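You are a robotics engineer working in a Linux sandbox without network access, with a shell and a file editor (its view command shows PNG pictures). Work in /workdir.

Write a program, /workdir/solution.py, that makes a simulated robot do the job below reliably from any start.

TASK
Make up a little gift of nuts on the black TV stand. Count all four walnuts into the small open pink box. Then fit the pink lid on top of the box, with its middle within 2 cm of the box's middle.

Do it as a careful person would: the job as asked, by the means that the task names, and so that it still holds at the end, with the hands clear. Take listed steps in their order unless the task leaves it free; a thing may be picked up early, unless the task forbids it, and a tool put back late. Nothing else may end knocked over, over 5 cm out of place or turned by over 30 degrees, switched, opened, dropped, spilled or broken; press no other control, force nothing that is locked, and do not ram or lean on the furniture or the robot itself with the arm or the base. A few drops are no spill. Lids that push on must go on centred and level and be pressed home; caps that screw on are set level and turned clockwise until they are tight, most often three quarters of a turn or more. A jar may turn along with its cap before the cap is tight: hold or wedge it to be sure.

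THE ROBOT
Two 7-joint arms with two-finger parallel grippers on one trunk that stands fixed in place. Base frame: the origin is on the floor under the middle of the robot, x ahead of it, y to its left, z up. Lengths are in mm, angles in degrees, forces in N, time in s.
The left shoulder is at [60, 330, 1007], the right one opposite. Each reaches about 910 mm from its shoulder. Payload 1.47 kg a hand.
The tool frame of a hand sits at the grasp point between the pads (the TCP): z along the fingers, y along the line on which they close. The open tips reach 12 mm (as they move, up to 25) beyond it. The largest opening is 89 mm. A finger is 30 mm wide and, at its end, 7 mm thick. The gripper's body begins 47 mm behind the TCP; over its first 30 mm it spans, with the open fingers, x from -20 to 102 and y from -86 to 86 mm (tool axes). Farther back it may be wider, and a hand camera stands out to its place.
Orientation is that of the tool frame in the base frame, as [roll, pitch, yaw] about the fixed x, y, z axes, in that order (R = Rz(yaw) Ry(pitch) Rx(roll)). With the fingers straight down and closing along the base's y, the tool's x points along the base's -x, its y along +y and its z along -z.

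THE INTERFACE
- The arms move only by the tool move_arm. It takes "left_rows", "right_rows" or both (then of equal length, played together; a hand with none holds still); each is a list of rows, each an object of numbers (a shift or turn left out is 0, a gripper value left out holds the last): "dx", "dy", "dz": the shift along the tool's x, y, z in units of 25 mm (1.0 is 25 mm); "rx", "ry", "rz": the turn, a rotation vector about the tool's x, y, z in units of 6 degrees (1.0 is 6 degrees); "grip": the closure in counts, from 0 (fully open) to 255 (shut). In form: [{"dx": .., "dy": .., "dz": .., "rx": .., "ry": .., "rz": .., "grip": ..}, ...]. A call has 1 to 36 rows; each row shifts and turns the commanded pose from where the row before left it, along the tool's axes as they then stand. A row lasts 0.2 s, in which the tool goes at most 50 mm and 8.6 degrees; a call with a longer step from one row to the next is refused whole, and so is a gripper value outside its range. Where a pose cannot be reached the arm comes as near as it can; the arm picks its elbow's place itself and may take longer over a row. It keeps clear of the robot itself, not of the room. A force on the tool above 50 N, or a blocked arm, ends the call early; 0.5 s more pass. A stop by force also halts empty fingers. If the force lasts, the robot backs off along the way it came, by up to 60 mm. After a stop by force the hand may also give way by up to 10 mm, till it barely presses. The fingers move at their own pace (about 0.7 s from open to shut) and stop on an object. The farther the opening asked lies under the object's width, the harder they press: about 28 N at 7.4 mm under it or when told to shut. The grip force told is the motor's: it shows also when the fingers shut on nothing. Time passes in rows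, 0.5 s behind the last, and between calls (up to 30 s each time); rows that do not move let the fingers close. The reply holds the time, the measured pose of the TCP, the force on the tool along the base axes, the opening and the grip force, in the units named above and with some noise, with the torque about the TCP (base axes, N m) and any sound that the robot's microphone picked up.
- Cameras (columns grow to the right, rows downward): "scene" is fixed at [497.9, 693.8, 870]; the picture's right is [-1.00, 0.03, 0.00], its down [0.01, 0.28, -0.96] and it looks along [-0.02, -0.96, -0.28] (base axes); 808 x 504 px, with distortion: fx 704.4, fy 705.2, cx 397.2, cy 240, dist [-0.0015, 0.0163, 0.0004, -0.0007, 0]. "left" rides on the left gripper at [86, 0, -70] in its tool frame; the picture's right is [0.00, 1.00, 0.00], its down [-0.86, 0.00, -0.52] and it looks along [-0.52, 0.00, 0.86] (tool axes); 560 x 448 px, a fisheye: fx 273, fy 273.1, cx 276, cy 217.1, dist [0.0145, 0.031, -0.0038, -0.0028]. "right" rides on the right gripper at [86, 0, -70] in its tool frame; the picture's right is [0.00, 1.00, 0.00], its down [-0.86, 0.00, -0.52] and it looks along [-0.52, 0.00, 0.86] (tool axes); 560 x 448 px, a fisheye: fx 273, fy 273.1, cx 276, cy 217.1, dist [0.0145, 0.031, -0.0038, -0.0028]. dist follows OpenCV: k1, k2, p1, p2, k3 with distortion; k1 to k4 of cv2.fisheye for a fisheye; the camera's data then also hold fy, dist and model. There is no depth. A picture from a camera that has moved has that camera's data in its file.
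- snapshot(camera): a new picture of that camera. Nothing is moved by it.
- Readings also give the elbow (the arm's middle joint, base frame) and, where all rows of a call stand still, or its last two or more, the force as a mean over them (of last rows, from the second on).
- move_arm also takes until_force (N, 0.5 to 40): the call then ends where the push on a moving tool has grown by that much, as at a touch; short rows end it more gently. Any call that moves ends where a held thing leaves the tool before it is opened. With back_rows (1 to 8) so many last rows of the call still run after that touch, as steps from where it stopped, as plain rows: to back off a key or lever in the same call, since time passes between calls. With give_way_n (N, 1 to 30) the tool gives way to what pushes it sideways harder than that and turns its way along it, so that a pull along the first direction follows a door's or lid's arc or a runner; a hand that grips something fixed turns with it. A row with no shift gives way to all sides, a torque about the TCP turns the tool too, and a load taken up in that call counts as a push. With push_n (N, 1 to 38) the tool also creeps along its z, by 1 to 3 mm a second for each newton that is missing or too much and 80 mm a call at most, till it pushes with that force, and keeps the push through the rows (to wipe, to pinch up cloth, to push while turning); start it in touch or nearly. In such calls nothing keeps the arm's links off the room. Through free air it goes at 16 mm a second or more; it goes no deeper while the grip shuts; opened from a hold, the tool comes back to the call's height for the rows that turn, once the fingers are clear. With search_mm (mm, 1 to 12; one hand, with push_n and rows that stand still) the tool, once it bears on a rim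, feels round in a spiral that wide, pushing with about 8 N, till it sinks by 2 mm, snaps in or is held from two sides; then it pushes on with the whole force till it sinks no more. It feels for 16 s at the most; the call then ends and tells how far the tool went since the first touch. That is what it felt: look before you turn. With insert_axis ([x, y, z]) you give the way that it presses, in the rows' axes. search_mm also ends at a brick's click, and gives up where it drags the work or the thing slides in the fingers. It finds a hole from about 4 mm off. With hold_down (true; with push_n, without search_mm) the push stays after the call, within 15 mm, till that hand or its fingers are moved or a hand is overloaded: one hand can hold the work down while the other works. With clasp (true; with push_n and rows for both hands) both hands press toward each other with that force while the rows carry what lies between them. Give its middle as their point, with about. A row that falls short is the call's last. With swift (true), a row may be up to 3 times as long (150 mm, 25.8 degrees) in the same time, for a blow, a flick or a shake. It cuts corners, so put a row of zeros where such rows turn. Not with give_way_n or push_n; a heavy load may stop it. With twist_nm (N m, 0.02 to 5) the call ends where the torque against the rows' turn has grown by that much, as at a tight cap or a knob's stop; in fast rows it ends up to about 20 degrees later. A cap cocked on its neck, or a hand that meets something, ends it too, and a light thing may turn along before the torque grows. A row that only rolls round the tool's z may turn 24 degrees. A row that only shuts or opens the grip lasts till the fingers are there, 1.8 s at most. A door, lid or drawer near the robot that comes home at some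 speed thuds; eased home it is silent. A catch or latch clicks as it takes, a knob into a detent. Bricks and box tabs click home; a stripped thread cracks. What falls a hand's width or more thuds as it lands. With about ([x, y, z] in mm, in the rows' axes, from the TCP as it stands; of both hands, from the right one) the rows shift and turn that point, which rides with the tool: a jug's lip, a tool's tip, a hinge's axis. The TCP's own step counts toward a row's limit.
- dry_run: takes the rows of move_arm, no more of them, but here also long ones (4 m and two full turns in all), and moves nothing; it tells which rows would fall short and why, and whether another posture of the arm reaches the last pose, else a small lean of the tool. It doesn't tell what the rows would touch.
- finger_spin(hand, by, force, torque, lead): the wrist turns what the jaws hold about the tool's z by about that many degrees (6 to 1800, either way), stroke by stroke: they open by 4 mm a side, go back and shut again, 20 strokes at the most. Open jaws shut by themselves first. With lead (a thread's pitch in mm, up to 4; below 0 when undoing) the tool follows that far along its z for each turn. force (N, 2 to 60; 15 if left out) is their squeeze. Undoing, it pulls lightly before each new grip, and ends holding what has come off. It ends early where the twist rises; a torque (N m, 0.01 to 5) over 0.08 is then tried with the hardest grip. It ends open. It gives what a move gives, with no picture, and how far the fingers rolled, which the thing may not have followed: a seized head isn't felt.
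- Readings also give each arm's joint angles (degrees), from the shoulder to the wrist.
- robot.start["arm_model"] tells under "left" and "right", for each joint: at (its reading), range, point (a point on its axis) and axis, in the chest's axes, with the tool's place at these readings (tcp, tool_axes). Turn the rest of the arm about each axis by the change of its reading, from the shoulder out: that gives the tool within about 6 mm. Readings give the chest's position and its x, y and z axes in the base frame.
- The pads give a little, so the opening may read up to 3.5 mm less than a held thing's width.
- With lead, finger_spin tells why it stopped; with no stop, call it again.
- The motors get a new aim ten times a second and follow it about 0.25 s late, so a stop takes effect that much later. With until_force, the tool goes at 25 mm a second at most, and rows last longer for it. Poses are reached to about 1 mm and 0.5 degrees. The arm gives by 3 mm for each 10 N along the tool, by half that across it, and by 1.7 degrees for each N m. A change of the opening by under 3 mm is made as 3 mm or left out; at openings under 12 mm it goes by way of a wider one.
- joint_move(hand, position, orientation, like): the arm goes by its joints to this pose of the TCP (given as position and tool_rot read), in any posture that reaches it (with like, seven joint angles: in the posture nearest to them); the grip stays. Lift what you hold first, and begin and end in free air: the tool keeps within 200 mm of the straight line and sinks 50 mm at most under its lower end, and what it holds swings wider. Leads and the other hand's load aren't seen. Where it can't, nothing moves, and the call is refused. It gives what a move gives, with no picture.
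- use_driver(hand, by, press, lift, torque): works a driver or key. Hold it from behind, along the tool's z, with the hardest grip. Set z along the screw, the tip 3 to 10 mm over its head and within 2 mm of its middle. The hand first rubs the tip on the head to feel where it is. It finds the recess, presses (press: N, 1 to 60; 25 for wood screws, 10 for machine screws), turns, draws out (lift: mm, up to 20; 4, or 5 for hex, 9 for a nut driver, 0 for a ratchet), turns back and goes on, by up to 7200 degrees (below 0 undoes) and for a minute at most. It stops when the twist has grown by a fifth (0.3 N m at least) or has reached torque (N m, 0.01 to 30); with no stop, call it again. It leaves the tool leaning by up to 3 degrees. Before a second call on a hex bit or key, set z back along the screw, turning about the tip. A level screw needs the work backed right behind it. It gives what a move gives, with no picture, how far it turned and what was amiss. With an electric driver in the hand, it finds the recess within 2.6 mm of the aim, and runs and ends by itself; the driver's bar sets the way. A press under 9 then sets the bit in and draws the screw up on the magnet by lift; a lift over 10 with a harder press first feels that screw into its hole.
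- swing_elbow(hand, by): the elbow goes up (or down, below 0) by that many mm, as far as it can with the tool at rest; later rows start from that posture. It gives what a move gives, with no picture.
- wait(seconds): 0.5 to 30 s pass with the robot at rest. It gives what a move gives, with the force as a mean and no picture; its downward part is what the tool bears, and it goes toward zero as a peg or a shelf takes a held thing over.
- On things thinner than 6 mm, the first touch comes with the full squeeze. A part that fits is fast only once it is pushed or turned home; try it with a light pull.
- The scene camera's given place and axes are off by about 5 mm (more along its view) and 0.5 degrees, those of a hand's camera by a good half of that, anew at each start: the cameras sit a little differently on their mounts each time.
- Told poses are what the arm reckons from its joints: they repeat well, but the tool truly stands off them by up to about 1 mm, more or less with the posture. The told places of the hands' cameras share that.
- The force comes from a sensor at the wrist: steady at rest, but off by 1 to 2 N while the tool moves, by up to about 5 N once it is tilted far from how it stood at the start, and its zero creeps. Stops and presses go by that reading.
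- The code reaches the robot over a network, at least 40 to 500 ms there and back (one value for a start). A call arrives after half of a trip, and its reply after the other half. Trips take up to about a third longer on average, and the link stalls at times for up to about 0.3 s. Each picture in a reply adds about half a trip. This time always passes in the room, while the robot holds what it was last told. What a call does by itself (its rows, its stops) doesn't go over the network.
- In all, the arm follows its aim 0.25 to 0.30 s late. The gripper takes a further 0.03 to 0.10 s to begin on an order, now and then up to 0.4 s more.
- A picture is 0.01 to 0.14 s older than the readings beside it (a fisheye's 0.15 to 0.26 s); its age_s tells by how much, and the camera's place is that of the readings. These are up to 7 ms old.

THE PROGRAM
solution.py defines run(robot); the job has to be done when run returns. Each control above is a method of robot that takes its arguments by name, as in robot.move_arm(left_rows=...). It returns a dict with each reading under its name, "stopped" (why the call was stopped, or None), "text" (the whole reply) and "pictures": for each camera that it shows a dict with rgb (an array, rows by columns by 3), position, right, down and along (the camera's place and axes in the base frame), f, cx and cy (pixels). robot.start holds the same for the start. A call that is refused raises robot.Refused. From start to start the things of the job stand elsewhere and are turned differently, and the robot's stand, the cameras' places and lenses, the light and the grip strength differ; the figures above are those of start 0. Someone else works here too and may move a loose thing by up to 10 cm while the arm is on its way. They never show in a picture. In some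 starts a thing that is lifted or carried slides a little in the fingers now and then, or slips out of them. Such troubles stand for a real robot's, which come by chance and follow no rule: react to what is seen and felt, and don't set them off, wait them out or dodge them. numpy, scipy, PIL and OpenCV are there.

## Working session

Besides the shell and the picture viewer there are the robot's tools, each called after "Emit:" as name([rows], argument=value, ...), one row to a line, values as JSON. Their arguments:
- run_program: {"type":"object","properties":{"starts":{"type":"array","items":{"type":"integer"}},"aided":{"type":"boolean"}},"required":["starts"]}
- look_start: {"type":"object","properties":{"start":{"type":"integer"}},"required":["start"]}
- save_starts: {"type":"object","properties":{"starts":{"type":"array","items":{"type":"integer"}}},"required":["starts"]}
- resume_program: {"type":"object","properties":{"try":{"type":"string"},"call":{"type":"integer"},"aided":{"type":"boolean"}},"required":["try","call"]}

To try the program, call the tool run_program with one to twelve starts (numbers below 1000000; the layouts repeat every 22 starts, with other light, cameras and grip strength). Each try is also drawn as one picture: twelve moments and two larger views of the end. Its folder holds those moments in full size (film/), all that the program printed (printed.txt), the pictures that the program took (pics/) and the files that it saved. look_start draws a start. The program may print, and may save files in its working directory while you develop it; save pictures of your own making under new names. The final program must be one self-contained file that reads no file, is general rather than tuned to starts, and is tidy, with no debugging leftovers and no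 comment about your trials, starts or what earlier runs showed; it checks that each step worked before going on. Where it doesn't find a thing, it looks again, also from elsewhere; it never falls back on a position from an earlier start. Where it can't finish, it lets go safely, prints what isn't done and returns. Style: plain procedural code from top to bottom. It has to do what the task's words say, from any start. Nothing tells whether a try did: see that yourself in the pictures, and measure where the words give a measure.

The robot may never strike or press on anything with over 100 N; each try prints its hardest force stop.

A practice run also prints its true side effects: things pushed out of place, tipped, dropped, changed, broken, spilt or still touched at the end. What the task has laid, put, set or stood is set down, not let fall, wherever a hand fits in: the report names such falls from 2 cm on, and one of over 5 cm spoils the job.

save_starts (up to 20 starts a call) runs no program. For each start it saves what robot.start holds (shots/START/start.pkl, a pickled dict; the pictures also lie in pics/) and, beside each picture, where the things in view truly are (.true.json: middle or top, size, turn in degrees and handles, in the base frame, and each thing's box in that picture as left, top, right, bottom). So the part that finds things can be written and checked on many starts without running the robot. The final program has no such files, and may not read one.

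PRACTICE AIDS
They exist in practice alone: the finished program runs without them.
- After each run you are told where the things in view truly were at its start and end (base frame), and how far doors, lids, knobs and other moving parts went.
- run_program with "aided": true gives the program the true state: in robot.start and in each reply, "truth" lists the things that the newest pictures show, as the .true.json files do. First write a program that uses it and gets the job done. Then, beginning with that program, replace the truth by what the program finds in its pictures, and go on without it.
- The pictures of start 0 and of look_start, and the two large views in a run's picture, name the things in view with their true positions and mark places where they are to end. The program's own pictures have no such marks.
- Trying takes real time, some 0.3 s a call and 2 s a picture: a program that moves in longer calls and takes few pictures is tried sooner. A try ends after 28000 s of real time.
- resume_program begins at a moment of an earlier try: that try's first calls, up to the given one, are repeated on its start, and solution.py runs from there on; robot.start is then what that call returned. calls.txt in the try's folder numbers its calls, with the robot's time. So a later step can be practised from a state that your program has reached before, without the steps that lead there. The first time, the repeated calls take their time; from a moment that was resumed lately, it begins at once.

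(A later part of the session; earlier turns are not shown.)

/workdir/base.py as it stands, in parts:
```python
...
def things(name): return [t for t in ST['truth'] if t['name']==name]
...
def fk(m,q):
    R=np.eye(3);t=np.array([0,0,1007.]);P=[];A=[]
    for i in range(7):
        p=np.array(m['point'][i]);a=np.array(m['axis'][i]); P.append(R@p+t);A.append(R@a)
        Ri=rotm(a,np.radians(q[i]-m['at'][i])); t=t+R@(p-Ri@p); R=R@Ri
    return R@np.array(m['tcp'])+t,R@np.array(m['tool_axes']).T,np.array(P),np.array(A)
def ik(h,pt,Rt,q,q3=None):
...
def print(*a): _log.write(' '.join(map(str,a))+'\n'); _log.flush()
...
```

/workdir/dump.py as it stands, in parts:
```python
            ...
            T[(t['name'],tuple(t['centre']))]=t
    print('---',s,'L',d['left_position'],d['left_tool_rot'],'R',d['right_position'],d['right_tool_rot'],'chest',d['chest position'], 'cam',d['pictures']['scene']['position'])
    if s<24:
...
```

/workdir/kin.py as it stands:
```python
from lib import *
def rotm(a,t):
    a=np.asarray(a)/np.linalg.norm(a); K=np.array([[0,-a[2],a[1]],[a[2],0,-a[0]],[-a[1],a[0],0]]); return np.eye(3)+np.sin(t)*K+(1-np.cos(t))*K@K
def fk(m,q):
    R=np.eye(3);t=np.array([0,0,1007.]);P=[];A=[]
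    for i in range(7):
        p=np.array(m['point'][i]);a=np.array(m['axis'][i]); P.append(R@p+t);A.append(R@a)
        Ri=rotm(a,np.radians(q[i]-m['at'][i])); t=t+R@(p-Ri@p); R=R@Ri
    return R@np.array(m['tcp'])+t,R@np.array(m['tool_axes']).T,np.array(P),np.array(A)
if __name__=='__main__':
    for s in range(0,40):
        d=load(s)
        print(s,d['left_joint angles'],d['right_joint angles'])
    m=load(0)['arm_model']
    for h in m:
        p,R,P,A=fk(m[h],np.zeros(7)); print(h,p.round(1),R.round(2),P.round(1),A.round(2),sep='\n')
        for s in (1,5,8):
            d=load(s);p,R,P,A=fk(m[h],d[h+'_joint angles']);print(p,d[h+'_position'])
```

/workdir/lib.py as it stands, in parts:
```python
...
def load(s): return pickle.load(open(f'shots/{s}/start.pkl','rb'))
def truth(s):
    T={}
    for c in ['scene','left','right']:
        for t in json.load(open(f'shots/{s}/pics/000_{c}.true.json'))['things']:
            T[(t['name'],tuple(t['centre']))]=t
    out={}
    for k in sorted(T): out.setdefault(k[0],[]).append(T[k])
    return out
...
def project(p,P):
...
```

View /workdir/m1.png

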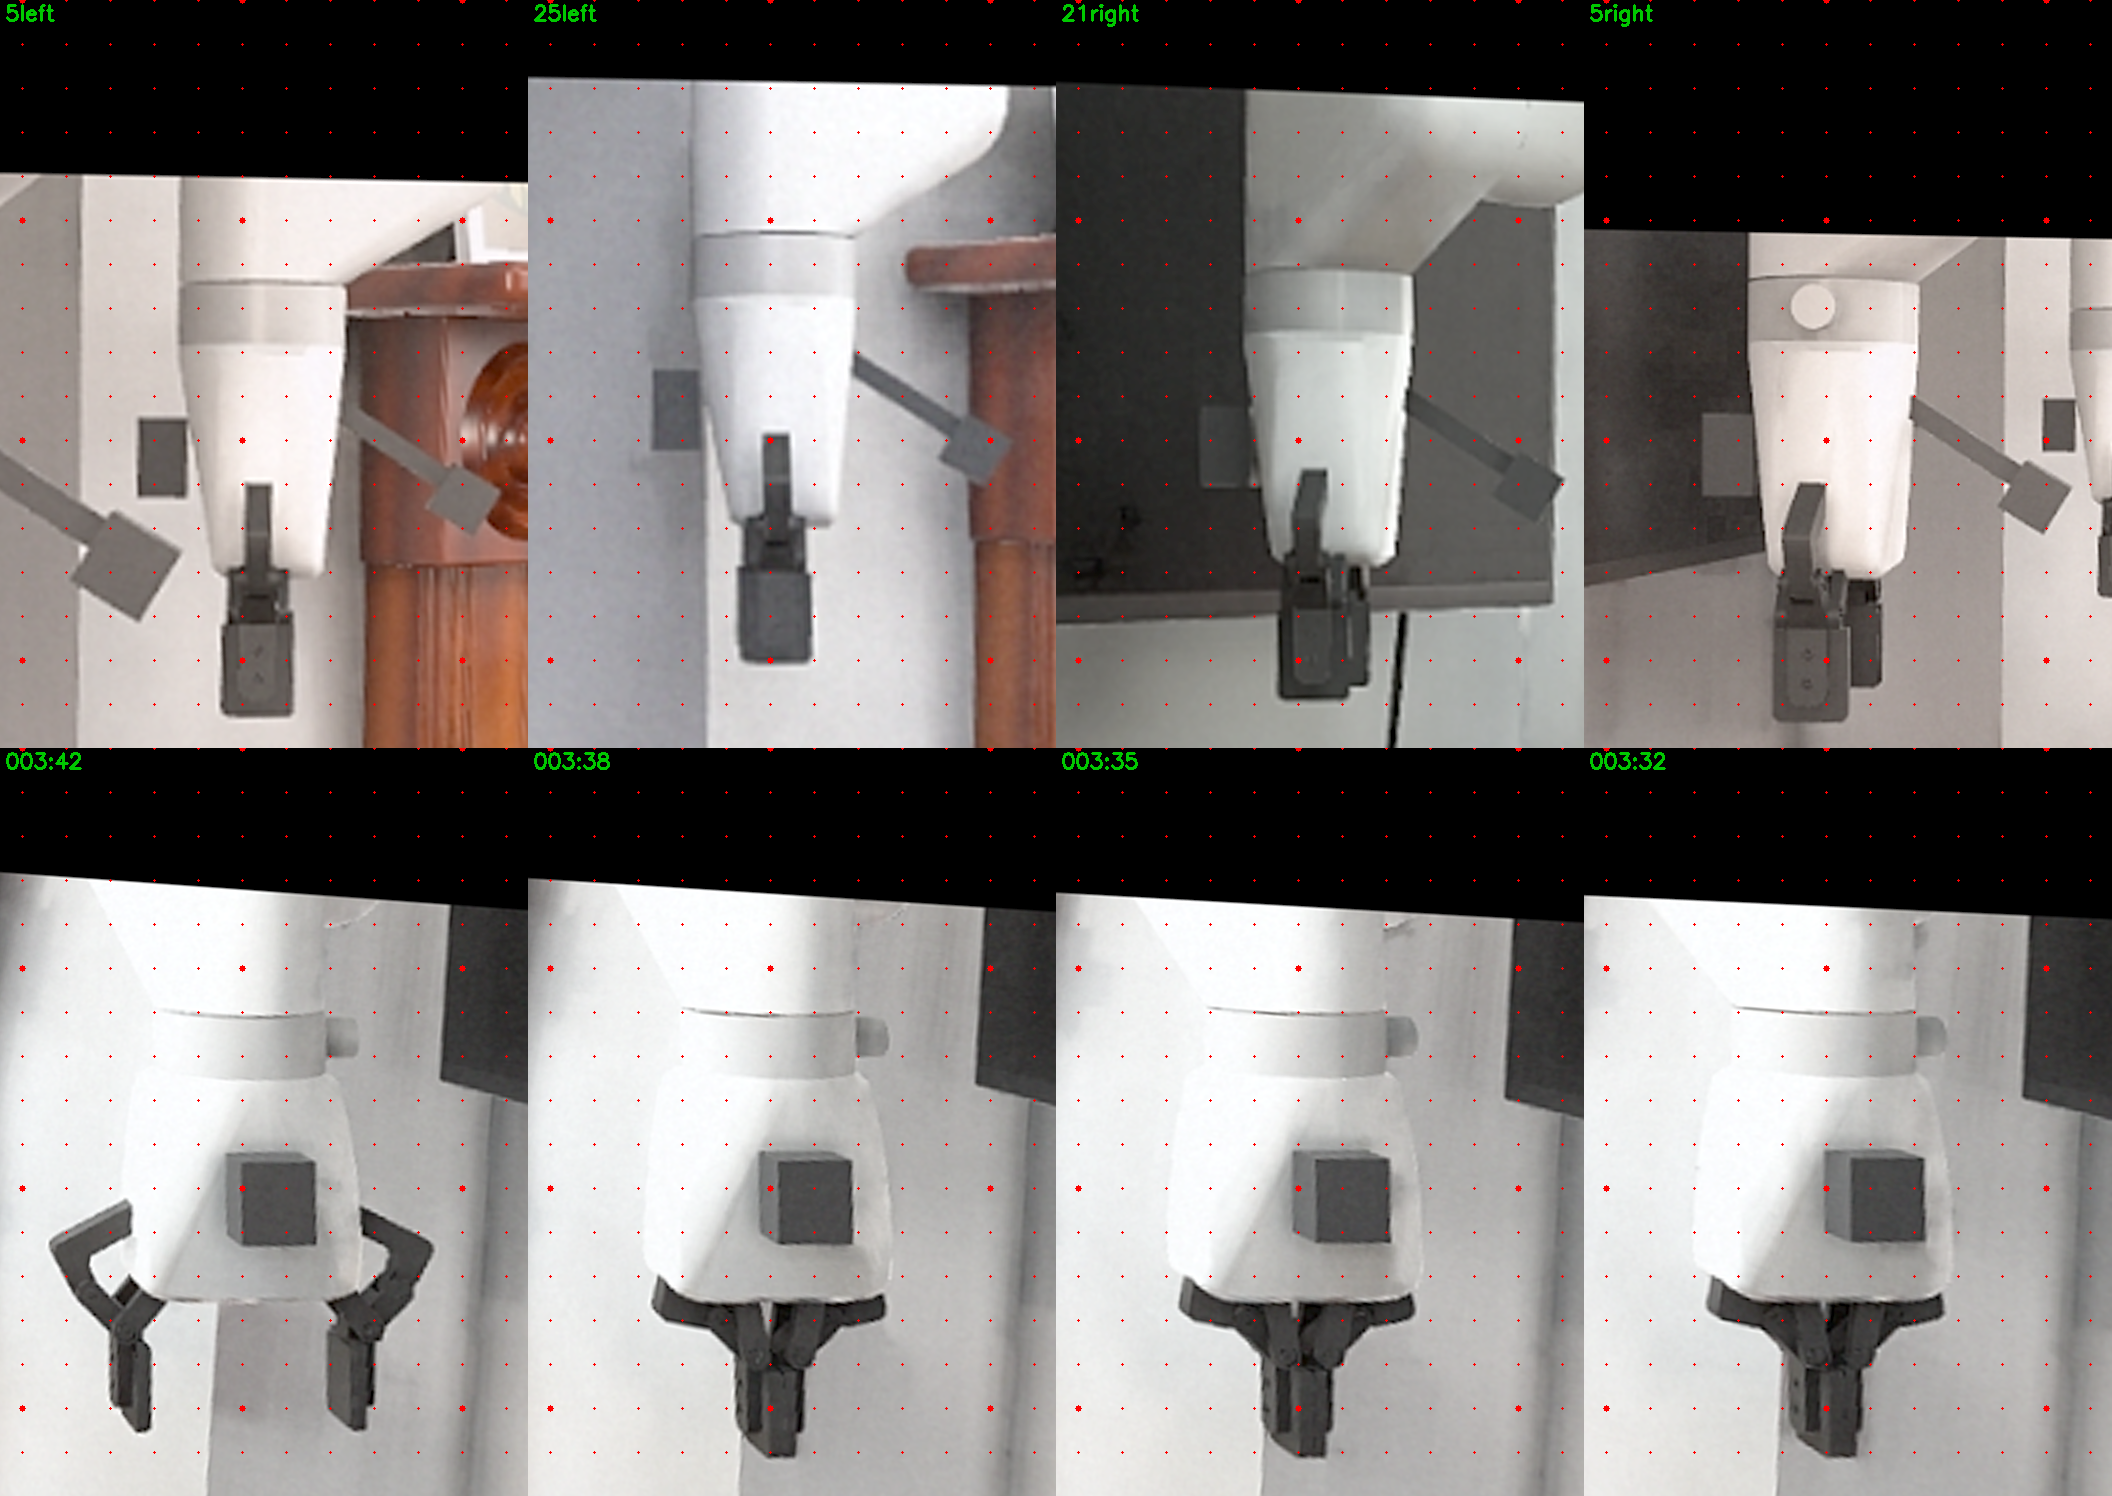

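```bash
cd /workdir && cat > t12.py <<'E'
from kin import *
np.set_printoptions(suppress=True,linewidth=150)
m=load(0)['arm_model']
for h in m:
    p,R,P,A=fk(m[h],np.zeros(7)); print(h,p.round(1),R.round(2).tolist(),P.round(1).tolist(),A.round(2).tolist(),m[h]['range'],sep='\n')
T=truth(0)
for k in T: print(k,T[k][0]['size'])
ims=[]
for s,c in((0,'scene'),(5,'scene'),(2,'scene'),(9,'scene'),(8,'right'),(0,'right')):
    p=load(s)['pictures'][c]; im=(255*(p['rgb']/255)**.6).astype(np.uint8).copy()
    def line(a,b,col=(255,0,0)):
        cv2.polylines(im,[project(p,np.linspace(a,b,60)).astype(np.int32)],False,col,1)
    for z in(740,700):
        C=[(-60,-420,z),(150,-420,z),(150,420,z),(-60,420,z)]
        for i in range(4): line(C[i-1],C[i],(255,0,0) if z==740 else (0,255,0))
    ims.append(cv2.resize(im,(808,504)) if c=='scene' else cv2.copyMakeBorder(im,28,28,124,124,0))
Image.fromarray(np.vstack([np.hstack(ims[:2]),np.hstack(ims[2:4]),np.hstack(ims[4:])])).save('m1.png')
E
python t12.py
```

```text
left
[ -40.9  330.1 1889.2]
[[-1.0, 0.0, 0.0], [-0.0, -1.0, 0.0], [0.0, 0.0, 1.0]]
[[60.0, 330.0, 1007.0], [60.0, 330.0, 1007.0], [60.0, 330.0, 1300.0], [112.5, 330.0, 1300.0], [35.1, 330.0, 1642.4], [35.1, 330.0, 1642.4], [-40.9, 330.0, 1739.4]]
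[[0.0, 0.0, -1.0], [-0.0, 1.0, 0.0], [-0.0, -0.0, -1.0], [0.0, 1.0, -0.0], [-0.0, -0.0, -1.0], [-0.0, 1.0, -0.0], [-0.0, -0.0, -1.0]]
[[-175.0, 175.0], [-116.0, 118.0], [-175.0, 175.0], [-3.0, 181.0], [-175.0, 175.0], [-95.0, 178.0], [-175.0, 175.0]]
right
[ -41.  -330.  1889.3]
[[-1.0, -0.0, 0.0], [0.0, -1.0, -0.0], [0.0, -0.0, 1.0]]
[[60.0, -330.0, 1007.0], [60.0, -330.0, 1007.0], [60.0, -330.0, 1300.0], [112.5, -330.0, 1300.0], [35.1, -330.0, 1642.4], [35.1, -330.0, 1642.4], [-41.0, -330.0, 1739.5]]
[[0.0, 0.0, 1.0], [0.0, 1.0, 0.0], [0.0, 0.0, 1.0], [0.0, 1.0, 0.0], [0.0, -0.0, 1.0], [-0.0, 1.0, 0.0], [0.0, -0.0, 1.0]]
[[-175.0, 175.0], [-116.0, 118.0], [-175.0, 175.0], [-3.0, 181.0], [-175.0, 175.0], [-95.0, 178.0], [-175.0, 175.0]]
bead box [82.0, 72.0, 76.0]
bead box lid [90.0, 80.0, 16.0]
glass paperweight [72.0, 72.0, 62.0]
pedestal bowl [300.0, 292.0, 155.0]
tablet case [170.0, 110.0, 12.0]
walnut [36.0, 31.0, 30.0]
```

View /workdir/m1.png

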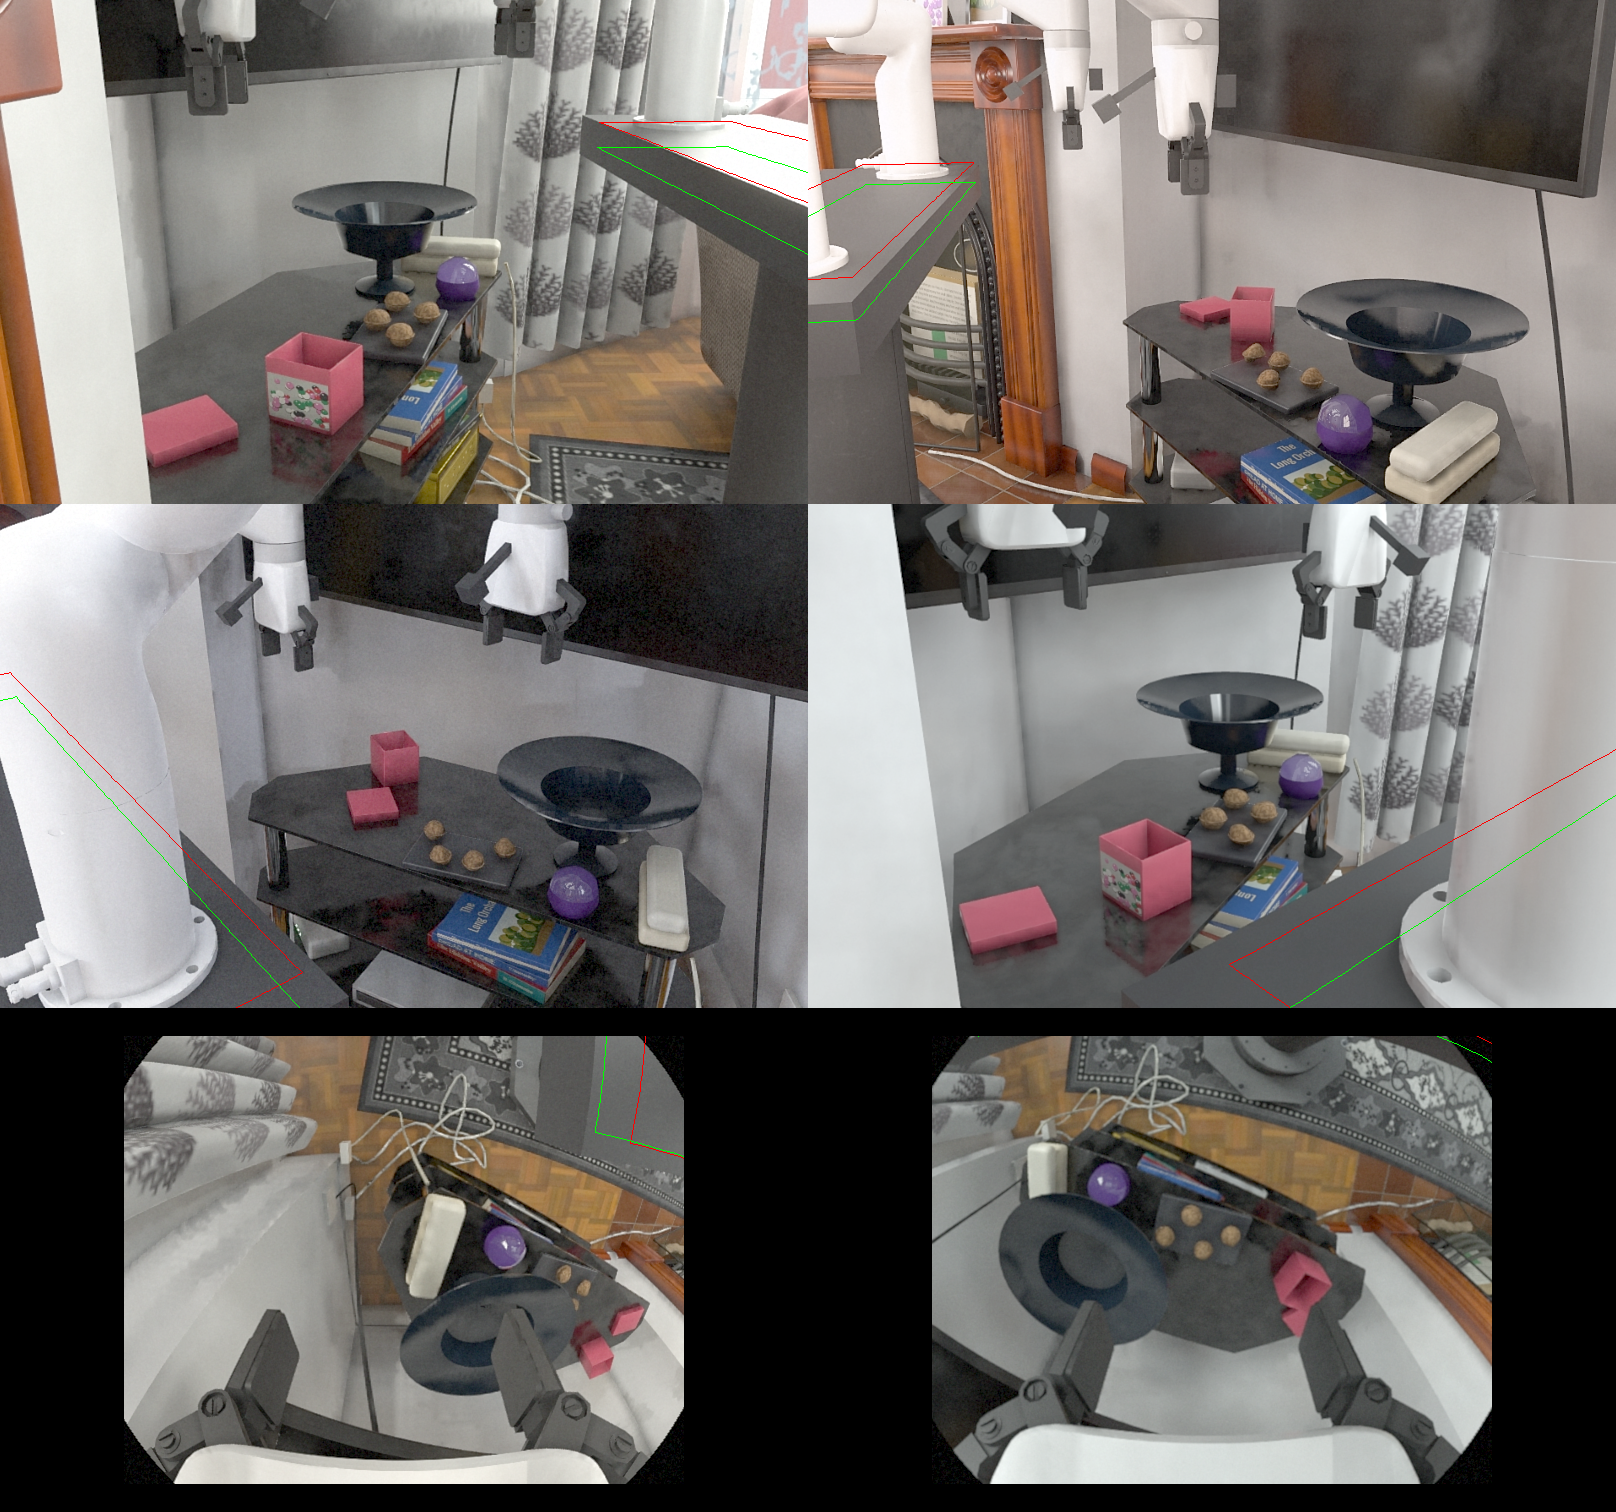

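```bash
mkdir -p /workdir/src && cd /workdir && cat > src/a_head.py <<'E'
"""Put the four walnuts into the pink box, then fit its lid and press it home.

Lengths are in mm and angles in degrees. A pose is a 4x4 matrix in the base frame.
"""
import cv2
import numpy as np
from scipy.optimize import least_squares
from scipy.sparse.csgraph import dijkstra
from scipy.spatial.transform import Rotation

HANDS = ("left", "right")
SIDE = {"left": 1, "right": -1}

# Sizes of the things. The poses of box and lid lie at the middle of their undersides.
TOP = 460.0
BOX = np.array([82.0, 72.0, 76.0])
LID = np.array([90.0, 80.0, 16.0])
WALL = 3.0
RIM = TOP + BOX[2]
LID_HOME = RIM - 12.0
NUT_COUNT = 4
NUT_RADIUS = 17.0
NUT_LEVELS = (TOP + 27.0, TOP + 15.0)  # middle of a walnut on the tablet case, on the bare top
BOWL_RADIUS = 150.0
BOWL_RIM = TOP + 155.0
BALL_RADIUS = 36.0

# The furniture, measured from the middle of the stand's front edge (x back, y left).
STAND_OUTLINE = np.array([(0, 361), (73, 413), (150, 411), (368, 200),
                          (368, -200), (150, -411), (73, -413), (0, -361)], float)
TV_FACE = (139.0, 0.0, 0.0, -12.1)
TV_BOTTOM = 808.0
CHIMNEY_CORNER = (63.0, 466.0, 0.0, 23.5)

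# The upright left arm as balls: link, x, y, z from the shoulder, radius. The right arm mirrors it.
ARM_BALLS = np.array([
    (1, 0, -65, 0, 48), (1, 0, -65, 120, 48), (1, 0, 0, 120, 50), (1, 0, 0, 190, 48),
    (2, 0, 0, 293, 52), (2, 0, 45, 293, 50), (2, 0, 80, 293, 48), (2, 52, 80, 293, 48),
    (3, 52, 45, 293, 46), (3, 15, 80, 325, 48), (3, -25, 80, 365, 48), (3, -25, 45, 365, 48),
    (3, -25, 0, 365, 48), (3, -25, 0, 425, 45), (3, -25, 0, 485, 46), (4, -25, 30, 535, 42),
    (4, -25, 60, 585, 36), (4, -25, 62, 635, 40), (5, -25, 0, 635, 42), (5, -63, 0, 645, 44)], float)
# Wrist, gripper body and camera as balls in the tool frame: x, y, z, radius.
BODY_BALLS = np.array([
    (0, 0, -243, 46), (0, 0, -205, 42), (0, 0, -165, 40), (0, 45, -163, 13), (0, -45, -163, 13),
    (0, 12, -135, 37), (0, -12, -135, 37), (2, 20, -105, 33), (2, -20, -105, 33),
    (4, 29, -72, 26), (4, 0, -72, 26), (4, -29, -72, 26),
    (-44, 7, -91, 15), (-44, -7, -91, 15), (-44, 7, -109, 15), (-44, -7, -109, 15),
    (92, 0, -80, 21), (70, 0, -96, 10), (52, 0, -110, 10)], float)
JOINT_LOW = np.array([-160.0, -100.0, -130.0, 40.0, -165.0, -60.0, -166.0])
JOINT_HIGH = np.array([160.0, 108.0, 130.0, 168.0, 165.0, 140.0, 166.0])
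WRIST_REACH = 640.0

OPEN = 89.0
NUT_GAP = 52.0

world = {}
rng = np.random.default_rng(0)


class Trouble(Exception):
    """A step could not be done."""


E
cat > src/b_geometry.py <<'E'
# ---------------------------------------------------------------- geometry

def pose(x=0.0, y=0.0, z=0.0, yaw=0.0, pitch=0.0, roll=0.0):
    """One pose, or many if the arguments are arrays."""
    values = np.stack(np.broadcast_arrays(x, y, z, roll, pitch, yaw), -1).astype(float)
    flat = values.reshape(-1, 6)
    out = np.tile(np.eye(4), (len(flat), 1, 1))
    out[:, :3, :3] = Rotation.from_euler("xyz", flat[:, 3:], degrees=True).as_matrix()
    out[:, :3, 3] = flat[:, :3]
    return out.reshape(values.shape[:-1] + (4, 4))


def inverse(frame):
    return np.linalg.inv(frame)


def apply(frame, points):
    """Points (..., n, 3) given in a frame (..., 4, 4), in the frame's parent."""
    return np.asarray(points, float) @ np.swapaxes(frame[..., :3, :3], -1, -2) + frame[..., None, :3, 3]


def shifted(frame, offset):
    out = frame + np.zeros(np.shape(offset)[:-1] + (4, 4))
    out[..., :3, 3] += offset
    return out


def heading(frame):
    return np.degrees(np.arctan2(frame[..., 1, 0], frame[..., 0, 0]))


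def norm(vectors):
    return np.linalg.norm(vectors, axis=-1)


def apart(first, second):
    """Level distance between two poses."""
    return norm(first[..., :2, 3] - second[..., :2, 3])


def wrap(angle, period=360.0):
    return (angle + period / 2) % period - period / 2


def combinations(*choices):
    return [axis.ravel().astype(float) for axis in np.meshgrid(*choices, indexing="ij")]


def inside_stand(points):
    """How far points lie inside the outline of the stand's top."""
    local = apply(inverse(world["stand"]), np.reshape(points, (-1, 3)))[:, None, :2]
    along = np.roll(STAND_OUTLINE, -1, 0) - STAND_OUTLINE
    inward = along[:, ::-1] * (1, -1) / norm(along)[:, None]
    return ((local - STAND_OUTLINE) * inward).sum(-1).min(-1).reshape(np.shape(points)[:-1])


# ---------------------------------------------------------------- the arms

def set_up_arm(hand, start):
    """Keep the joint axes and the tool as they stand with all joints at zero."""
    model = start["arm_model"][hand]
    chest = np.array(start["chest position"], float)
    tool = np.eye(4)
    tool[:3, :3] = Rotation.from_matrix(np.array(model["tool_axes"], float).T).as_matrix()
    tool[:3, 3] = chest + model["tcp"]
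    axes = np.array(model["axis"], float)
    world[hand] = {"points": chest + model["point"], "axes": axes / norm(axes)[:, None], "tool": tool,
                   "mount": np.zeros(6), "calibrated": False, "load": None}
    _, tool, points, axes = forward(hand, -np.array([model["at"]], float))
    world[hand].update(points=points[0], axes=axes[0], tool=tool[0])


def forward(hand, joints):
    """Link motions, tool poses, and joint points and axes, for postures (n, 7)."""
    arm = world[hand]
    angles = np.radians(joints)[:, :, None, None]
    link = np.tile(np.eye(4), (len(joints), 1, 1))
    links = []
    for i, (point, axis) in enumerate(zip(arm["points"], arm["axes"])):
        cross = np.cross(np.eye(3), axis)
        step = np.tile(np.eye(4), (len(joints), 1, 1))
        step[:, :3, :3] += np.sin(angles[:, i]) * cross + (1 - np.cos(angles[:, i])) * (cross @ cross)
        step[:, :3, 3] = point - step[:, :3, :3] @ point
        link = link @ step
        links.append(link)
    links = np.stack(links, 1)
    points = np.einsum("nijk,ik->nij", links[:, :, :3, :3], arm["points"]) + links[:, :, :3, 3]
    axes = np.einsum("nijk,ik->nij", links[:, :, :3, :3], arm["axes"])
    return links, link @ arm["tool"], points, axes


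def reach(hand, goals, joints, steps):
    """Postures near the given ones that put the tool at the goals, and whether they do."""
    joints = np.array(joints, float)
    for _ in range(steps + 1):
        _, tool, points, axes = forward(hand, joints)
        turn = Rotation.from_matrix(goals[:, :3, :3] @ np.swapaxes(tool[:, :3, :3], 1, 2)).as_rotvec()
        error = np.concatenate([(goals[:, :3, 3] - tool[:, :3, 3]) / 200, turn], 1)
        rates = np.concatenate([np.cross(axes, tool[:, None, :3, 3] - points) / 200, axes], 2)
        weights = np.linalg.solve(np.swapaxes(rates, 1, 2) @ rates + 2e-3 * np.eye(6), error[:, :, None])
        change = np.degrees(rates @ weights)[:, :, 0]
        change /= np.maximum(1, np.abs(change[:, :6]).max(1) / 20)[:, None]
        joints[:, :6] = np.clip(joints[:, :6] + change[:, :6], JOINT_LOW[:6], JOINT_HIGH[:6])
        joints[:, 6] = wrap(joints[:, 6] + change[:, 6])
    return joints, (norm(error) < 0.003) & (np.abs(joints[:, 6]) < JOINT_HIGH[6])


def first_guesses(hand, goals):
    """Rough postures for each goal, with the elbow swung in and out: (n, guesses, 7)."""
    way = goals[:, :3, 3] - 247 * goals[:, :3, 2] - world[hand]["points"][0]
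    facing = -SIDE[hand] * np.degrees(np.arctan2(way[:, 1], way[:, 0]))
    guesses = [(-0.7 * swing, 55, swing, 95, -0.9 * swing, 40, 0) for swing in (-75, -45, -20, 0, 25, 55)]
    return np.array(guesses, float) + facing[:, None, None] * np.eye(7)[0]


def finger_root(gap):
    """Where along the tool's z a finger is hinged; its tip lies 61 mm farther on."""
    return -91 + np.sqrt(55 ** 2 - (gap / 2 - 9) ** 2)


def hand_balls(gap, load=None):
    """The hand at an opening, with what it holds, as balls in the tool frame."""
    root = finger_root(gap)
    swing = np.arctan2(root + 91, gap / 2 - 9) - np.radians(29.5)
    knuckle = np.array([0, 35 + 49 * np.cos(swing), -91 + 49 * np.sin(swing), 9])
    hinge = np.array([0, gap / 2 + 26, root, 8])
    finger = [(x, gap / 2 + 3.5, root + z, 4.5) for x in (-12, 0, 12) for z in (57, 48)]
    finger += [(x, gap / 2 + y, root + z, 7.5) for x in (-9, 9) for y, z in ((5, 38), (6.5, 27), (11, 15), (19, 7))]
    finger = np.array(finger + [hinge, (hinge + knuckle) / 2, knuckle])
    return np.vstack([BODY_BALLS, finger, finger * (1, -1, 1, 1)] + ([] if load is None else [load]))


def arm_balls(hand, links):
    centres = world[hand]["points"][0] + ARM_BALLS[:, 1:4] * (1, SIDE[hand], 1)
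    return apply(links[:, ARM_BALLS[:, 0].astype(int)], centres[:, None])[:, :, 0]


# ---------------------------------------------------------------- obstacles
# A solid is an upright prism: x, y, heading, half length, half width, rounding, bottom, top.

def block(frame, low, high, pad):
    middle = apply(frame, [np.add(low, high) / 2])[0]
    half = np.subtract(high, low) / 2
    return (*middle[:2], heading(frame), *half[:2], pad, middle[2] - half[2] - pad, middle[2] + half[2] + pad)


def column(point, radius, bottom, top):
    return (point[0], point[1], 0, 0, 0, radius, bottom, top)


def thing_block(frame, size, pad):
    return block(frame, (-size[0] / 2, -size[1] / 2, 0), (size[0] / 2, size[1] / 2, size[2]), pad)


def box_walls(frame):
    x, y = BOX[:2] / 2
    return [block(frame, (left, near, 0), (right, far, BOX[2]), 0) for left, near, right, far in
            ((-x, -y, x, WALL - y), (-x, y - WALL, x, y), (-x, -y, WALL - x, y), (x - WALL, -y, x, y))]


def furniture():
    """The room, the robot's trunk and the ornaments, each with a safety pad."""
    television = world["stand"] @ pose(*TV_FACE)
    chimney = world["stand"] @ pose(*CHIMNEY_CORNER)
    solids = [block(television, (0, -520, TV_BOTTOM), (600, 620, 1500), 10),
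              block(chimney, (0, 0, 0), (600, 1500, 2500), 15),
              block(chimney, (-105, 125, 0), (0, 1500, 1250), 10),
              block(chimney, (276, -1500, 0), (600, 0, 2500), 15),
              block(chimney, (-1500, -1500, 0), (600, -915, 2500), 0),
              block(np.eye(4), (-170, -455, 0), (172, 455, 740), 25)]
    for radius, bottom, top in ((BOWL_RADIUS, -10, 0), (125, -24, 0), (90, -100, 0), (60, -155, 0)):
        solids.append(column(world["bowl"], radius + 5, BOWL_RIM + bottom - 4, BOWL_RIM + top + 4))
    if world["ball"] is not None:
        solids.append(column(world["ball"], BALL_RADIUS + 6, TOP, TOP + 68))
    return solids


def loose_things(without=()):
    solids = [column(nut, NUT_RADIUS + 3, TOP, nut[2] + 17) for nut in world["nuts"]
              if not any(nut is other for other in without)]
    for name, size in (("box", BOX), ("lid", LID)):
        if world[name] is not None and not any(world[name] is other for other in without):
            solids.append(thing_block(world[name], size, 3))
    return solids


def other_arm(hand):
    other = HANDS[hand == "left"]
    links, tool, _, _ = forward(other, joints_now(other)[None])
    balls = np.array([(0, 0, -243, 46), (0, 0, -170, 55), (0, 0, -80, 90), (92, 0, -80, 21), (0, 0, -10, 60)])
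    centres = np.vstack([arm_balls(other, links)[0], apply(tool[0], balls[:, :3])])
    radii = np.concatenate([ARM_BALLS[:, 4], balls[:, 3]]) + 20
    solids = [column(centre, radius, centre[2] - radius, centre[2] + radius) for centre, radius in zip(centres, radii)]
    return solids + [column(world[other]["points"][0], 85, 740, 1080)]


def clearance(centres, radii, solids):
    """The least gap, up to 60 mm, between each set of balls (..., n, 3) and the solids."""
    x, y, z = np.moveaxis(centres, -1, 0).astype(np.float32)
    least = np.full(x.shape, 200, np.float32)
    for cx, cy, angle, length, width, rounding, bottom, top in np.array(solids, np.float32):
        cos, sin = np.cos(np.radians(angle)), np.sin(np.radians(angle))
        u = np.abs((x - cx) * cos + (y - cy) * sin) - length
        v = np.abs((y - cy) * cos - (x - cx) * sin) - width
        level = np.sqrt(np.maximum(u, 0) ** 2 + np.maximum(v, 0) ** 2) + np.minimum(np.maximum(u, v), 0) - rounding
        upright = np.maximum(bottom - z, z - top)
        gap = np.sqrt(np.maximum(level, 0) ** 2 + np.maximum(upright, 0) ** 2)
        least = np.minimum(least, gap + np.minimum(np.maximum(level, upright), 0))
    return np.minimum((least - radii).min(-1), 60)


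def hand_clearance(hand, tools, balls, solids):
    """Room round the hand: to the solids, to its own shoulder and, fingers apart, to the stand's top."""
    centres = apply(tools, balls[:, :3])
    shoulder = column(world[hand]["points"][0], 110, 740, 1110)
    body = len(BODY_BALLS)
    over_top = (centres[..., :body, 2] - balls[:body, 3]).min(-1) - (TOP + 16)
    return np.minimum(clearance(centres, balls[:, 3], solids + [shoulder]), over_top)


E
cat > src/c_plan.py <<'E'
# ---------------------------------------------------------------- planning

def cramp(gap):
    """Cost of having little room."""
    return 0.05 * np.maximum(25 - gap, 0) ** 2


def plan_stroke(hand, strokes, costs, balls, things, close=(), fresh=True):
    """Pick the best of many strokes (n, k, 4, 4), each a short run of tool poses.

    The hand keeps well away from the things and may just pass the close solids.
    Returns the stroke's index, its cost, its poses and the posture it begins in, or None.
    """
    solids = furniture() + things
    shoulder = apply(inverse(strokes), [world[hand]["points"][0]])[..., 0, :]
    stretch = np.hypot(norm(shoulder[..., :2]) - 76, shoulder[..., 2] + 247).max(1)
    order = np.flatnonzero(stretch < WRIST_REACH)
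    order = order[np.argsort(costs[order], kind="stable")]
    costs = costs + 0.3 * np.maximum(stretch - (WRIST_REACH - 30), 0)
    fitting = []
    for first in range(0, len(order), 1500):
        batch = order[first:first + 1500]
        if len(close):
            batch = batch[clearance(apply(strokes[batch], balls[:, :3]), balls[:, 3], close).min(1) > 0]
        room = hand_clearance(hand, strokes[batch], balls, solids).min(1)
        costs[batch] += cramp(room)
        fitting.extend(batch[room > 0])
        if len(fitting) > 300:
            break
    fitting = np.array(sorted(fitting, key=costs.__getitem__), int)

    best = None
    for first in range(0, min(len(fitting), 600), 40):
        batch = fitting[first:first + 40]
        if best is not None and (best["cost"] < costs[batch[0]] + 15 or first >= 160):
            break
        joints = np.tile(joints_now(hand), (len(batch), 1, 1))
        if fresh:
            joints = np.concatenate([joints, first_guesses(hand, strokes[batch, 0])], 1)
        batch = np.repeat(batch, joints.shape[1])
        joints = joints.reshape(-1, 7)
        path, good = [], np.ones(len(batch), bool)
        for k in range(strokes.shape[1]):
            joints, reached = reach(hand, strokes[batch, k], joints, 8 if k else 22)
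            good &= reached
            path.append(joints)
        path = np.stack(path, 1)
        good &= np.abs(np.diff(path, axis=1)).max((1, 2), initial=0) < 45
        if not good.any():
            continue
        batch, path = batch[good], path[good]
        centres = arm_balls(hand, forward(hand, path.reshape(-1, 7))[0])
        room = clearance(centres, ARM_BALLS[:, 4], solids).reshape(len(batch), -1).min(1)
        slack = np.minimum(path - JOINT_LOW, JOINT_HIGH - path).min(1)
        total = (costs[batch] + cramp(room) + 0.2 * np.maximum(50 - room, 0)
                 + 0.6 * np.maximum(20 - slack[:, [0, 1, 2, 4, 5, 6]], 0).sum(1)
                 + 0.5 * np.maximum(15 - np.abs(path[:, :, 5]).min(1), 0)
                 + 0.03 * np.abs(path[:, 0, [2, 4]]).sum(1) + 0.02 * np.abs(path[:, 0] - joints_now(hand)).sum(1))
        total[room <= 0] = np.inf
        i = np.argmin(total)
        if total[i] < (np.inf if best is None else best["cost"]):
            best = {"index": batch[i], "cost": total[i], "poses": strokes[batch[i]], "joints": path[i, 0],
                    "last": path[i, -1]}
    return best


def plan_nut_pick(hand, nut, avoid=()):
    """A grasp near the fingertips, tilted as far as the bowl, the TV or the reach ask for."""
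    yaw, tilt, side = combinations(np.arange(0, 360, 10), np.arange(-60, 56, 5), (-8, 0, 8))
    sine, cosine = np.sin(np.radians(np.abs(tilt))), np.cos(np.radians(tilt))
    lift = 32 * np.sin(np.radians(np.abs(side)))
    depth = np.where(side == 0, 8.0, 6.5)
    edge = np.minimum((13 - lift - depth * cosine) / np.maximum(sine, 0.01), 16)
    seats = np.stack([-np.sign(tilt) * (16 - edge), 0 * tilt, finger_root(34) + 61 - depth], 1)
    grasps = pose(*nut, yaw, -tilt, 180 + side) @ pose(*-seats.T)
    strokes = grasps[:, None] @ pose(z=np.array([-75, -50, -25, 0]))
    strokes[:, 0, 2, 3] += 15
    costs = 0.008 * (tilt - 5) ** 2 + 1.0 * np.abs(side) + 1000 * (edge < 6)
    for tried in avoid:
        costs += 30 * (np.abs(wrap(yaw - tried, 180)) < 25)
    others = [column(other, NUT_RADIUS + 3, TOP, other[2] + 17) for other in world["nuts"] if other is not nut]
    keep = np.flatnonzero(costs < 1000)
    plan = plan_stroke(hand, strokes[keep], costs[keep], hand_balls(NUT_GAP), loose_things(world["nuts"]), others)
    if plan is not None:
        plan["seat"] = seats[keep][plan["index"]]
    return plan


def plan_nut_release(hand, seat, gap, spot):
    """The deepest way into the box for a held walnut, close to a spot on the box's floor."""
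    yaw, tilt, side, x, y, level = combinations(np.arange(0, 360, 15), (-20, -10, 0, 10, 20, 27, 34, 42), (-9, 0, 9),
                                                (-12, -6, 0, 6, 12), (-4, 0, 4), (38, 44, 51, 58, 64))
    offset = apply(pose(yaw=yaw), np.stack([x, y, level], 1)[:, None])[:, 0]
    ends = world["box"] @ pose(*offset.T, yaw, -tilt, 180 + side) @ pose(*-seat)
    back = ends[:, :3, 2] * -0.5 + (0, 0, 0.5)
    back *= ((BOX[2] + 38 - level) / back[:, 2])[:, None]
    strokes = shifted(ends[:, None], back[:, None] * np.array([1, 0.55, 0.25, 0])[:, None])
    costs = 2.0 * (level - 38) + 0.006 * tilt ** 2 + 0.5 * np.abs(side) + 0.7 * norm(offset[:, :2] - spot)
    balls = hand_balls(gap + 2, [(*seat, NUT_RADIUS)])
    return plan_stroke(hand, strokes, costs, balls, loose_things([world["box"]]), box_walls(world["box"]))


def lid_balls(hold):
    """The held lid as balls in the tool frame."""
    x, y = combinations(np.linspace(-37, 37, 5), np.linspace(-32, 32, 4))
    return np.column_stack([apply(hold, np.stack([x, y, 0 * x + 8], 1)), 0 * x + 10])


def lid_hold(tilt, offset):
    """The lid's pose in the tool frame, for a tilt about the closing line and an offset along the lid."""
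    sine, cosine = np.sin(np.radians(tilt)), np.cos(np.radians(tilt))
    tip = finger_root(LID[1]) + 61
    height = 3.5 + tip * cosine + 16 * abs(sine)
    return inverse(pose(offset - (height - 9) * sine / cosine * 0.5, 0, height, 0, -tilt, 180))


def plan_lid_stroke(hand, hold, lids, costs, things, rise, holding):
    """Come straight down with the lid held, or to take it, at one of the given poses of the lid."""
    strokes = shifted((lids @ inverse(hold))[:, None], np.array([1, 0.5, 0])[:, None] * (0, 0, rise))
    balls = hand_balls(LID[1], lid_balls(hold)) if holding else hand_balls(OPEN)
    return plan_stroke(hand, strokes, costs, balls, things)


def both_ways(frame):
    return frame @ pose(yaw=np.array([0, 180]))


def plan_lid_move(hand, sources, targets, things):
    """The best hold for taking the lid at one of the sources and laying it at one of the targets."""
    best = None
    tilts, offsets = combinations((0, 10, 20, 30, 38, 46, 54, -10, -20), (0, -20, 20))
    keep = (offsets * tilts <= 0)
    costs = 0.008 * tilts ** 2 + 0.6 * np.abs(offsets) + 0.5 * np.maximum(-tilts, 0)
    for cost, tilt, offset in sorted(zip(costs[keep], tilts[keep], offsets[keep])):
        if best is not None and cost + 30 > best["cost"]:
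            break
        hold = lid_hold(tilt, offset)
        take = plan_lid_stroke(hand, hold, sources, np.zeros(len(sources)), things, 70, False)
        lay = take and plan_lid_stroke(hand, hold, targets, np.zeros(len(targets)), loose_things([world["box"], world["lid"]]), 35, True)
        if lay and (best is None or cost + take["cost"] + lay["cost"] < best["cost"]):
            best = {"cost": cost + take["cost"] + lay["cost"], "hold": hold, "take": take, "lay": lay, "tilt": tilt, "offset": offset}
    return best


E
cat > f1.py <<'E'
import sys,time,lib,numpy as np
for f in('a_head','b_geometry','c_plan'): exec(open(f'src/{f}.py').read())
def joints_now(h): return np.array(world['reading'][h+'_joint angles'],float)
def setup(s):
    d=lib.load(s);T=lib.truth(s);R,t=lib.room(s); world['reading']=d
    for h in HANDS: set_up_arm(h,d)
    M=np.eye(4);M[:3,:3]=R;M[:3,3]=t
    world['stand']=M@pose(421.4,-176.7,0,-23.55); world['bowl']=R@[487,-420,0]+t; world['ball']=R@[370,-384,0]+t
    world['nuts']=[np.array(n['centre'],float) for n in T['walnut']]
    for k,n in(('box','bead box'),('lid','bead box lid')): world[k]=pose(*T[n][0]['centre'][:2],TOP,T[n][0]['yaw'])
    return d
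def desc(p):
    if p is None: return '   ----      '
    e=Rotation.from_matrix(p['poses'][-1][:3,:3]).as_euler('xyz',degrees=True)
    return '%3.0f t%3.0f s%2.0f '%(p['cost'],-e[1],wrap(e[0]-180))
if __name__=='__main__':
  for s in range(22):
    d=setup(s); t0=time.time()
    for h in HANDS:
        links,tool,_,_=forward(h,joints_now(h)[None]); c0=min(clearance(arm_balls(h,links),ARM_BALLS[:,4],furniture())[0],hand_clearance(h,tool,hand_balls(OPEN),furniture())[0])
        nuts=sorted(world['nuts'],key=lambda n:norm((n-world['bowl'])[:2])); all_=world['nuts']; o=''
        for i,n in enumerate(nuts):
            world['nuts']=nuts[:i+1]; o+=desc(plan_nut_pick(h,n))+'|'
        world['nuts']=[]
        r=plan_nut_release(h,np.array([0,0,16.6]),34,np.array([0,12]))
        l=plan_lid_move(h,both_ways(world['lid']),both_ways(shifted(world['box'],(0,0,LID_HOME+4-TOP))),loose_things([world['lid']]))
        world['nuts']=all_
        print(s,h[0],'c0 %3.0f'%c0,o,'rel',desc(r),r and '%.0f'%(apply(r['poses'][-1],[[0,0,16.6]])[0,2]-479),'lid',l and '%.0f t%.0f o%.0f'%(l['cost'],l['tilt'],l['offset']),'%.0fs'%(time.time()-t0),flush=True)
E
python -c "
import lib;print([k for k in lib.load(0)])"; python f1.py
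```

```text
['stopped', 'text', 'time_s', 'left_position', 'left_tool_rot', 'left_wrist_force', 'left_torque', 'left_finger_gap', 'left_finger_force', 'left_joint angles', 'left_elbow', 'right_position', 'right_tool_rot', 'right_wrist_force', 'right_torque', 'right_finger_gap', 'right_finger_force', 'right_joint angles', 'right_elbow', 'chest position', 'chest axes', 'pictures', 'arm_model']
0 l c0  21    ----      | 17 t-25 s 0 | 17 t-20 s 0 |  4 t -5 s 0 | rel   3 t -0 s 0  19 lid None 1s
0 r c0  60    ----      | 16 t-25 s 0 | 12 t-20 s 0 |  9 t  5 s 0 | rel   9 t -0 s 0  19 lid None 2s
1 l c0  -2    ----      | 33 t-25 s 0 | 26 t-20 s 0 |  8 t-15 s 0 | rel   8 t -0 s 0  19 lid 41 t30 o0 1s
1 r c0  60    ----      | 15 t-25 s 0 | 11 t-20 s 0 |  4 t -0 s 0 | rel  44 t-20 s 0  32 lid None 2s
2 l c0 -82    ----      | 32 t-25 s 0 | 10 t-15 s 0 | 10 t-15 s 0 | rel  79 t 34 s 0  32 lid None 1s
2 r c0  26    ----      | 16 t-25 s 0 |  6 t -0 s 0 |  6 t -5 s 0 | rel    ----       None lid None 2s
3 l c0  35    ----      | 17 t-30 s-0 | 16 t-15 s 0 |  5 t -0 s 0 | rel  34 t 20 s 0  25 lid None 2s
3 r c0  60    ----      | 15 t-25 s 0 | 11 t-20 s 0 |  4 t -0 s 0 | rel    ----       None lid None 2s
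4 l c0  60    ----      | 18 t-30 s-0 | 15 t-15 s 0 |  6 t  5 s-0 | rel   7 t -0 s 0  19 lid 47 t30 o0 1s
4 r c0  43    ----      | 14 t-25 s 0 | 20 t-20 s 0 |  8 t-15 s-0 | rel  39 t 20 s 0  25 lid None 2s
5 l c0  -1    ----      | 33 t-25 s 0 | 26 t-20 s 0 |  9 t 15 s 0 | rel  25 t 20 s 0  25 lid 45 t38 o0 1s
5 r c0  60    ----      | 17 t-25 s 0 | 13 t-20 s 0 |  7 t -5 s 0 | rel  74 t 20 s-9  39 lid None 2s
6 l c0  47    ----      | 21 t-25 s 0 | 17 t-20 s 0 |  7 t -5 s-0 | rel   7 t -0 s 0  19 lid 36 t30 o0 1s
6 r c0  60    ----      | 14 t-25 s 0 | 25 t-25 s 0 |  8 t-15 s 0 | rel  56 t-20 s 0  32 lid None 2s
7 l c0 -49    ----      | 32 t-25 s 0 | 25 t-20 s 0 |  8 t-15 s 0 | rel  11 t -0 s 0  19 lid None 1s
7 r c0  60    ----      | 16 t-25 s 0 | 11 t-20 s 0 |  5 t -0 s 0 | rel  30 t 10 s 0  25 lid None 2s
8 l c0  60    ----      | 18 t-25 s 0 | 10 t 15 s 0 |  6 t -5 s 0 | rel  72 t 27 s 0  39 lid 80 t38 o-20 1s
8 r c0  -3    ----      | 18 t-25 s 0 | 10 t 25 s 0 |  8 t 15 s 0 | rel  79 t 34 s 0  39 lid None 2s
9 l c0 -68    ----      | 18 t-25 s 0 | 12 t-20 s 0 |  5 t -0 s 0 | rel   6 t -0 s 0  19 lid 43 t30 o0 1s
9 r c0  60    ----      | 14 t-25 s 0 | 11 t-20 s 0 |  4 t -0 s 0 | rel  43 t 20 s 0  25 lid None 2s
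10 l c0  14    ----      | 18 t-25 s 0 | 18 t-20 s 0 |  7 t-10 s 0 | rel   4 t -0 s 0  19 lid None 1s
10 r c0  34    ----      | 17 t-25 s 0 | 13 t-20 s 0 |  9 t -0 s 0 | rel  28 t 10 s 0  25 lid None 2s
11 l c0  17    ----      | 16 t-30 s-0 | 15 t-15 s 0 |  4 t -0 s 0 | rel   7 t -0 s 0  19 lid 37 t20 o0 1s
11 r c0  10    ----      | 16 t-25 s 0 | 13 t-20 s 0 |  5 t  5 s 0 | rel  10 t -0 s 0  19 lid 45 t20 o-20 2s
12 l c0  49    ----      | 18 t-25 s 0 | 13 t-20 s 0 |  5 t -0 s 0 | rel   8 t -0 s 0  19 lid 35 t30 o0 1s
12 r c0  60    ----      | 16 t-25 s 0 | 12 t-20 s 0 |  5 t  5 s 0 | rel  59 t 20 s 0  32 lid None 2s
13 l c0  55    ----      | 15 t-30 s 0 | 15 t-15 s 0 |  4 t -0 s 0 | rel  33 t-20 s 0  25 lid 77 t38 o0 2s
13 r c0  -2    ----      | 15 t-25 s 0 | 11 t-20 s 0 |  4 t -0 s 0 | rel 101 t 42 s 0  45 lid None 2s
14 l c0  60    ----      | 21 t-25 s 0 | 17 t-20 s 0 |  6 t -5 s-0 | rel   7 t -0 s 0  19 lid 52 t30 o0 1s
14 r c0  60    ----      | 14 t-25 s 0 | 24 t-25 s 0 | 11 t 15 s 0 | rel  57 t-20 s-0  32 lid None 2s
15 l c0   9    ----      | 32 t-25 s 0 | 25 t-20 s 0 | 10 t-15 s 0 | rel  50 t 20 s 0  32 lid 35 t20 o0 1s
15 r c0  60    ----      | 16 t-25 s 0 | 12 t-20 s 0 |  6 t -0 s 0 | rel    ----       None lid None 2s
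16 l c0  -2    ----      | 33 t-25 s 0 | 28 t-25 s 0 |  8 t-15 s 0 | rel  28 t-20 s 0  25 lid None 1s
16 r c0  60    ----      | 16 t-25 s 0 | 12 t-20 s 0 |  5 t -0 s 0 | rel  56 t-20 s-9  32 lid 106 t46 o-20 2s
17 l c0  -1    ----      | 17 t-25 s 0 | 12 t-20 s 0 |  5 t  5 s-0 | rel   9 t -0 s 0  19 lid 32 t10 o0 1s
17 r c0  60    ----      | 15 t-25 s 0 | 11 t-20 s 0 |  4 t  5 s 0 | rel   9 t -0 s 0  19 lid None 2s
18 l c0 -17    ----      | 17 t-25 s 0 | 13 t-20 s 0 |  5 t  5 s-0 | rel  33 t-20 s 0  25 lid 65 t46 o-20 1s
18 r c0  60    ----      | 17 t-25 s 0 | 12 t-20 s 0 |  5 t  5 s 0 | rel  66 t 27 s 0  32 lid None 2s
19 l c0 -42    ----      | 18 t-25 s 0 | 13 t-20 s 0 |  6 t -0 s 0 | rel  50 t 20 s 9  32 lid 29 t30 o0 1s
19 r c0  38    ----      | 17 t-25 s 0 | 12 t-20 s 0 |  6 t -0 s 0 | rel  60 t 20 s 0  32 lid 33 t30 o0 2s
20 l c0  -8    ----      | 17 t-25 s 0 | 12 t-20 s 0 |  5 t -0 s 0 | rel   9 t -0 s 0  19 lid 35 t30 o0 1s
20 r c0  51    ----      | 16 t-25 s 0 | 12 t-20 s 0 |  5 t -0 s 0 | rel  29 t-20 s-0  25 lid None 2s
21 l c0  32    ----      | 19 t-25 s 0 | 22 t-20 s 0 |  7 t 20 s 0 | rel   5 t -0 s 0  19 lid None 1s
21 r c0  34    ----      | 22 t-30 s 0 | 20 t-20 s 0 | 11 t 20 s 0 | rel  10 t -0 s 0  19 lid None 2s
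```

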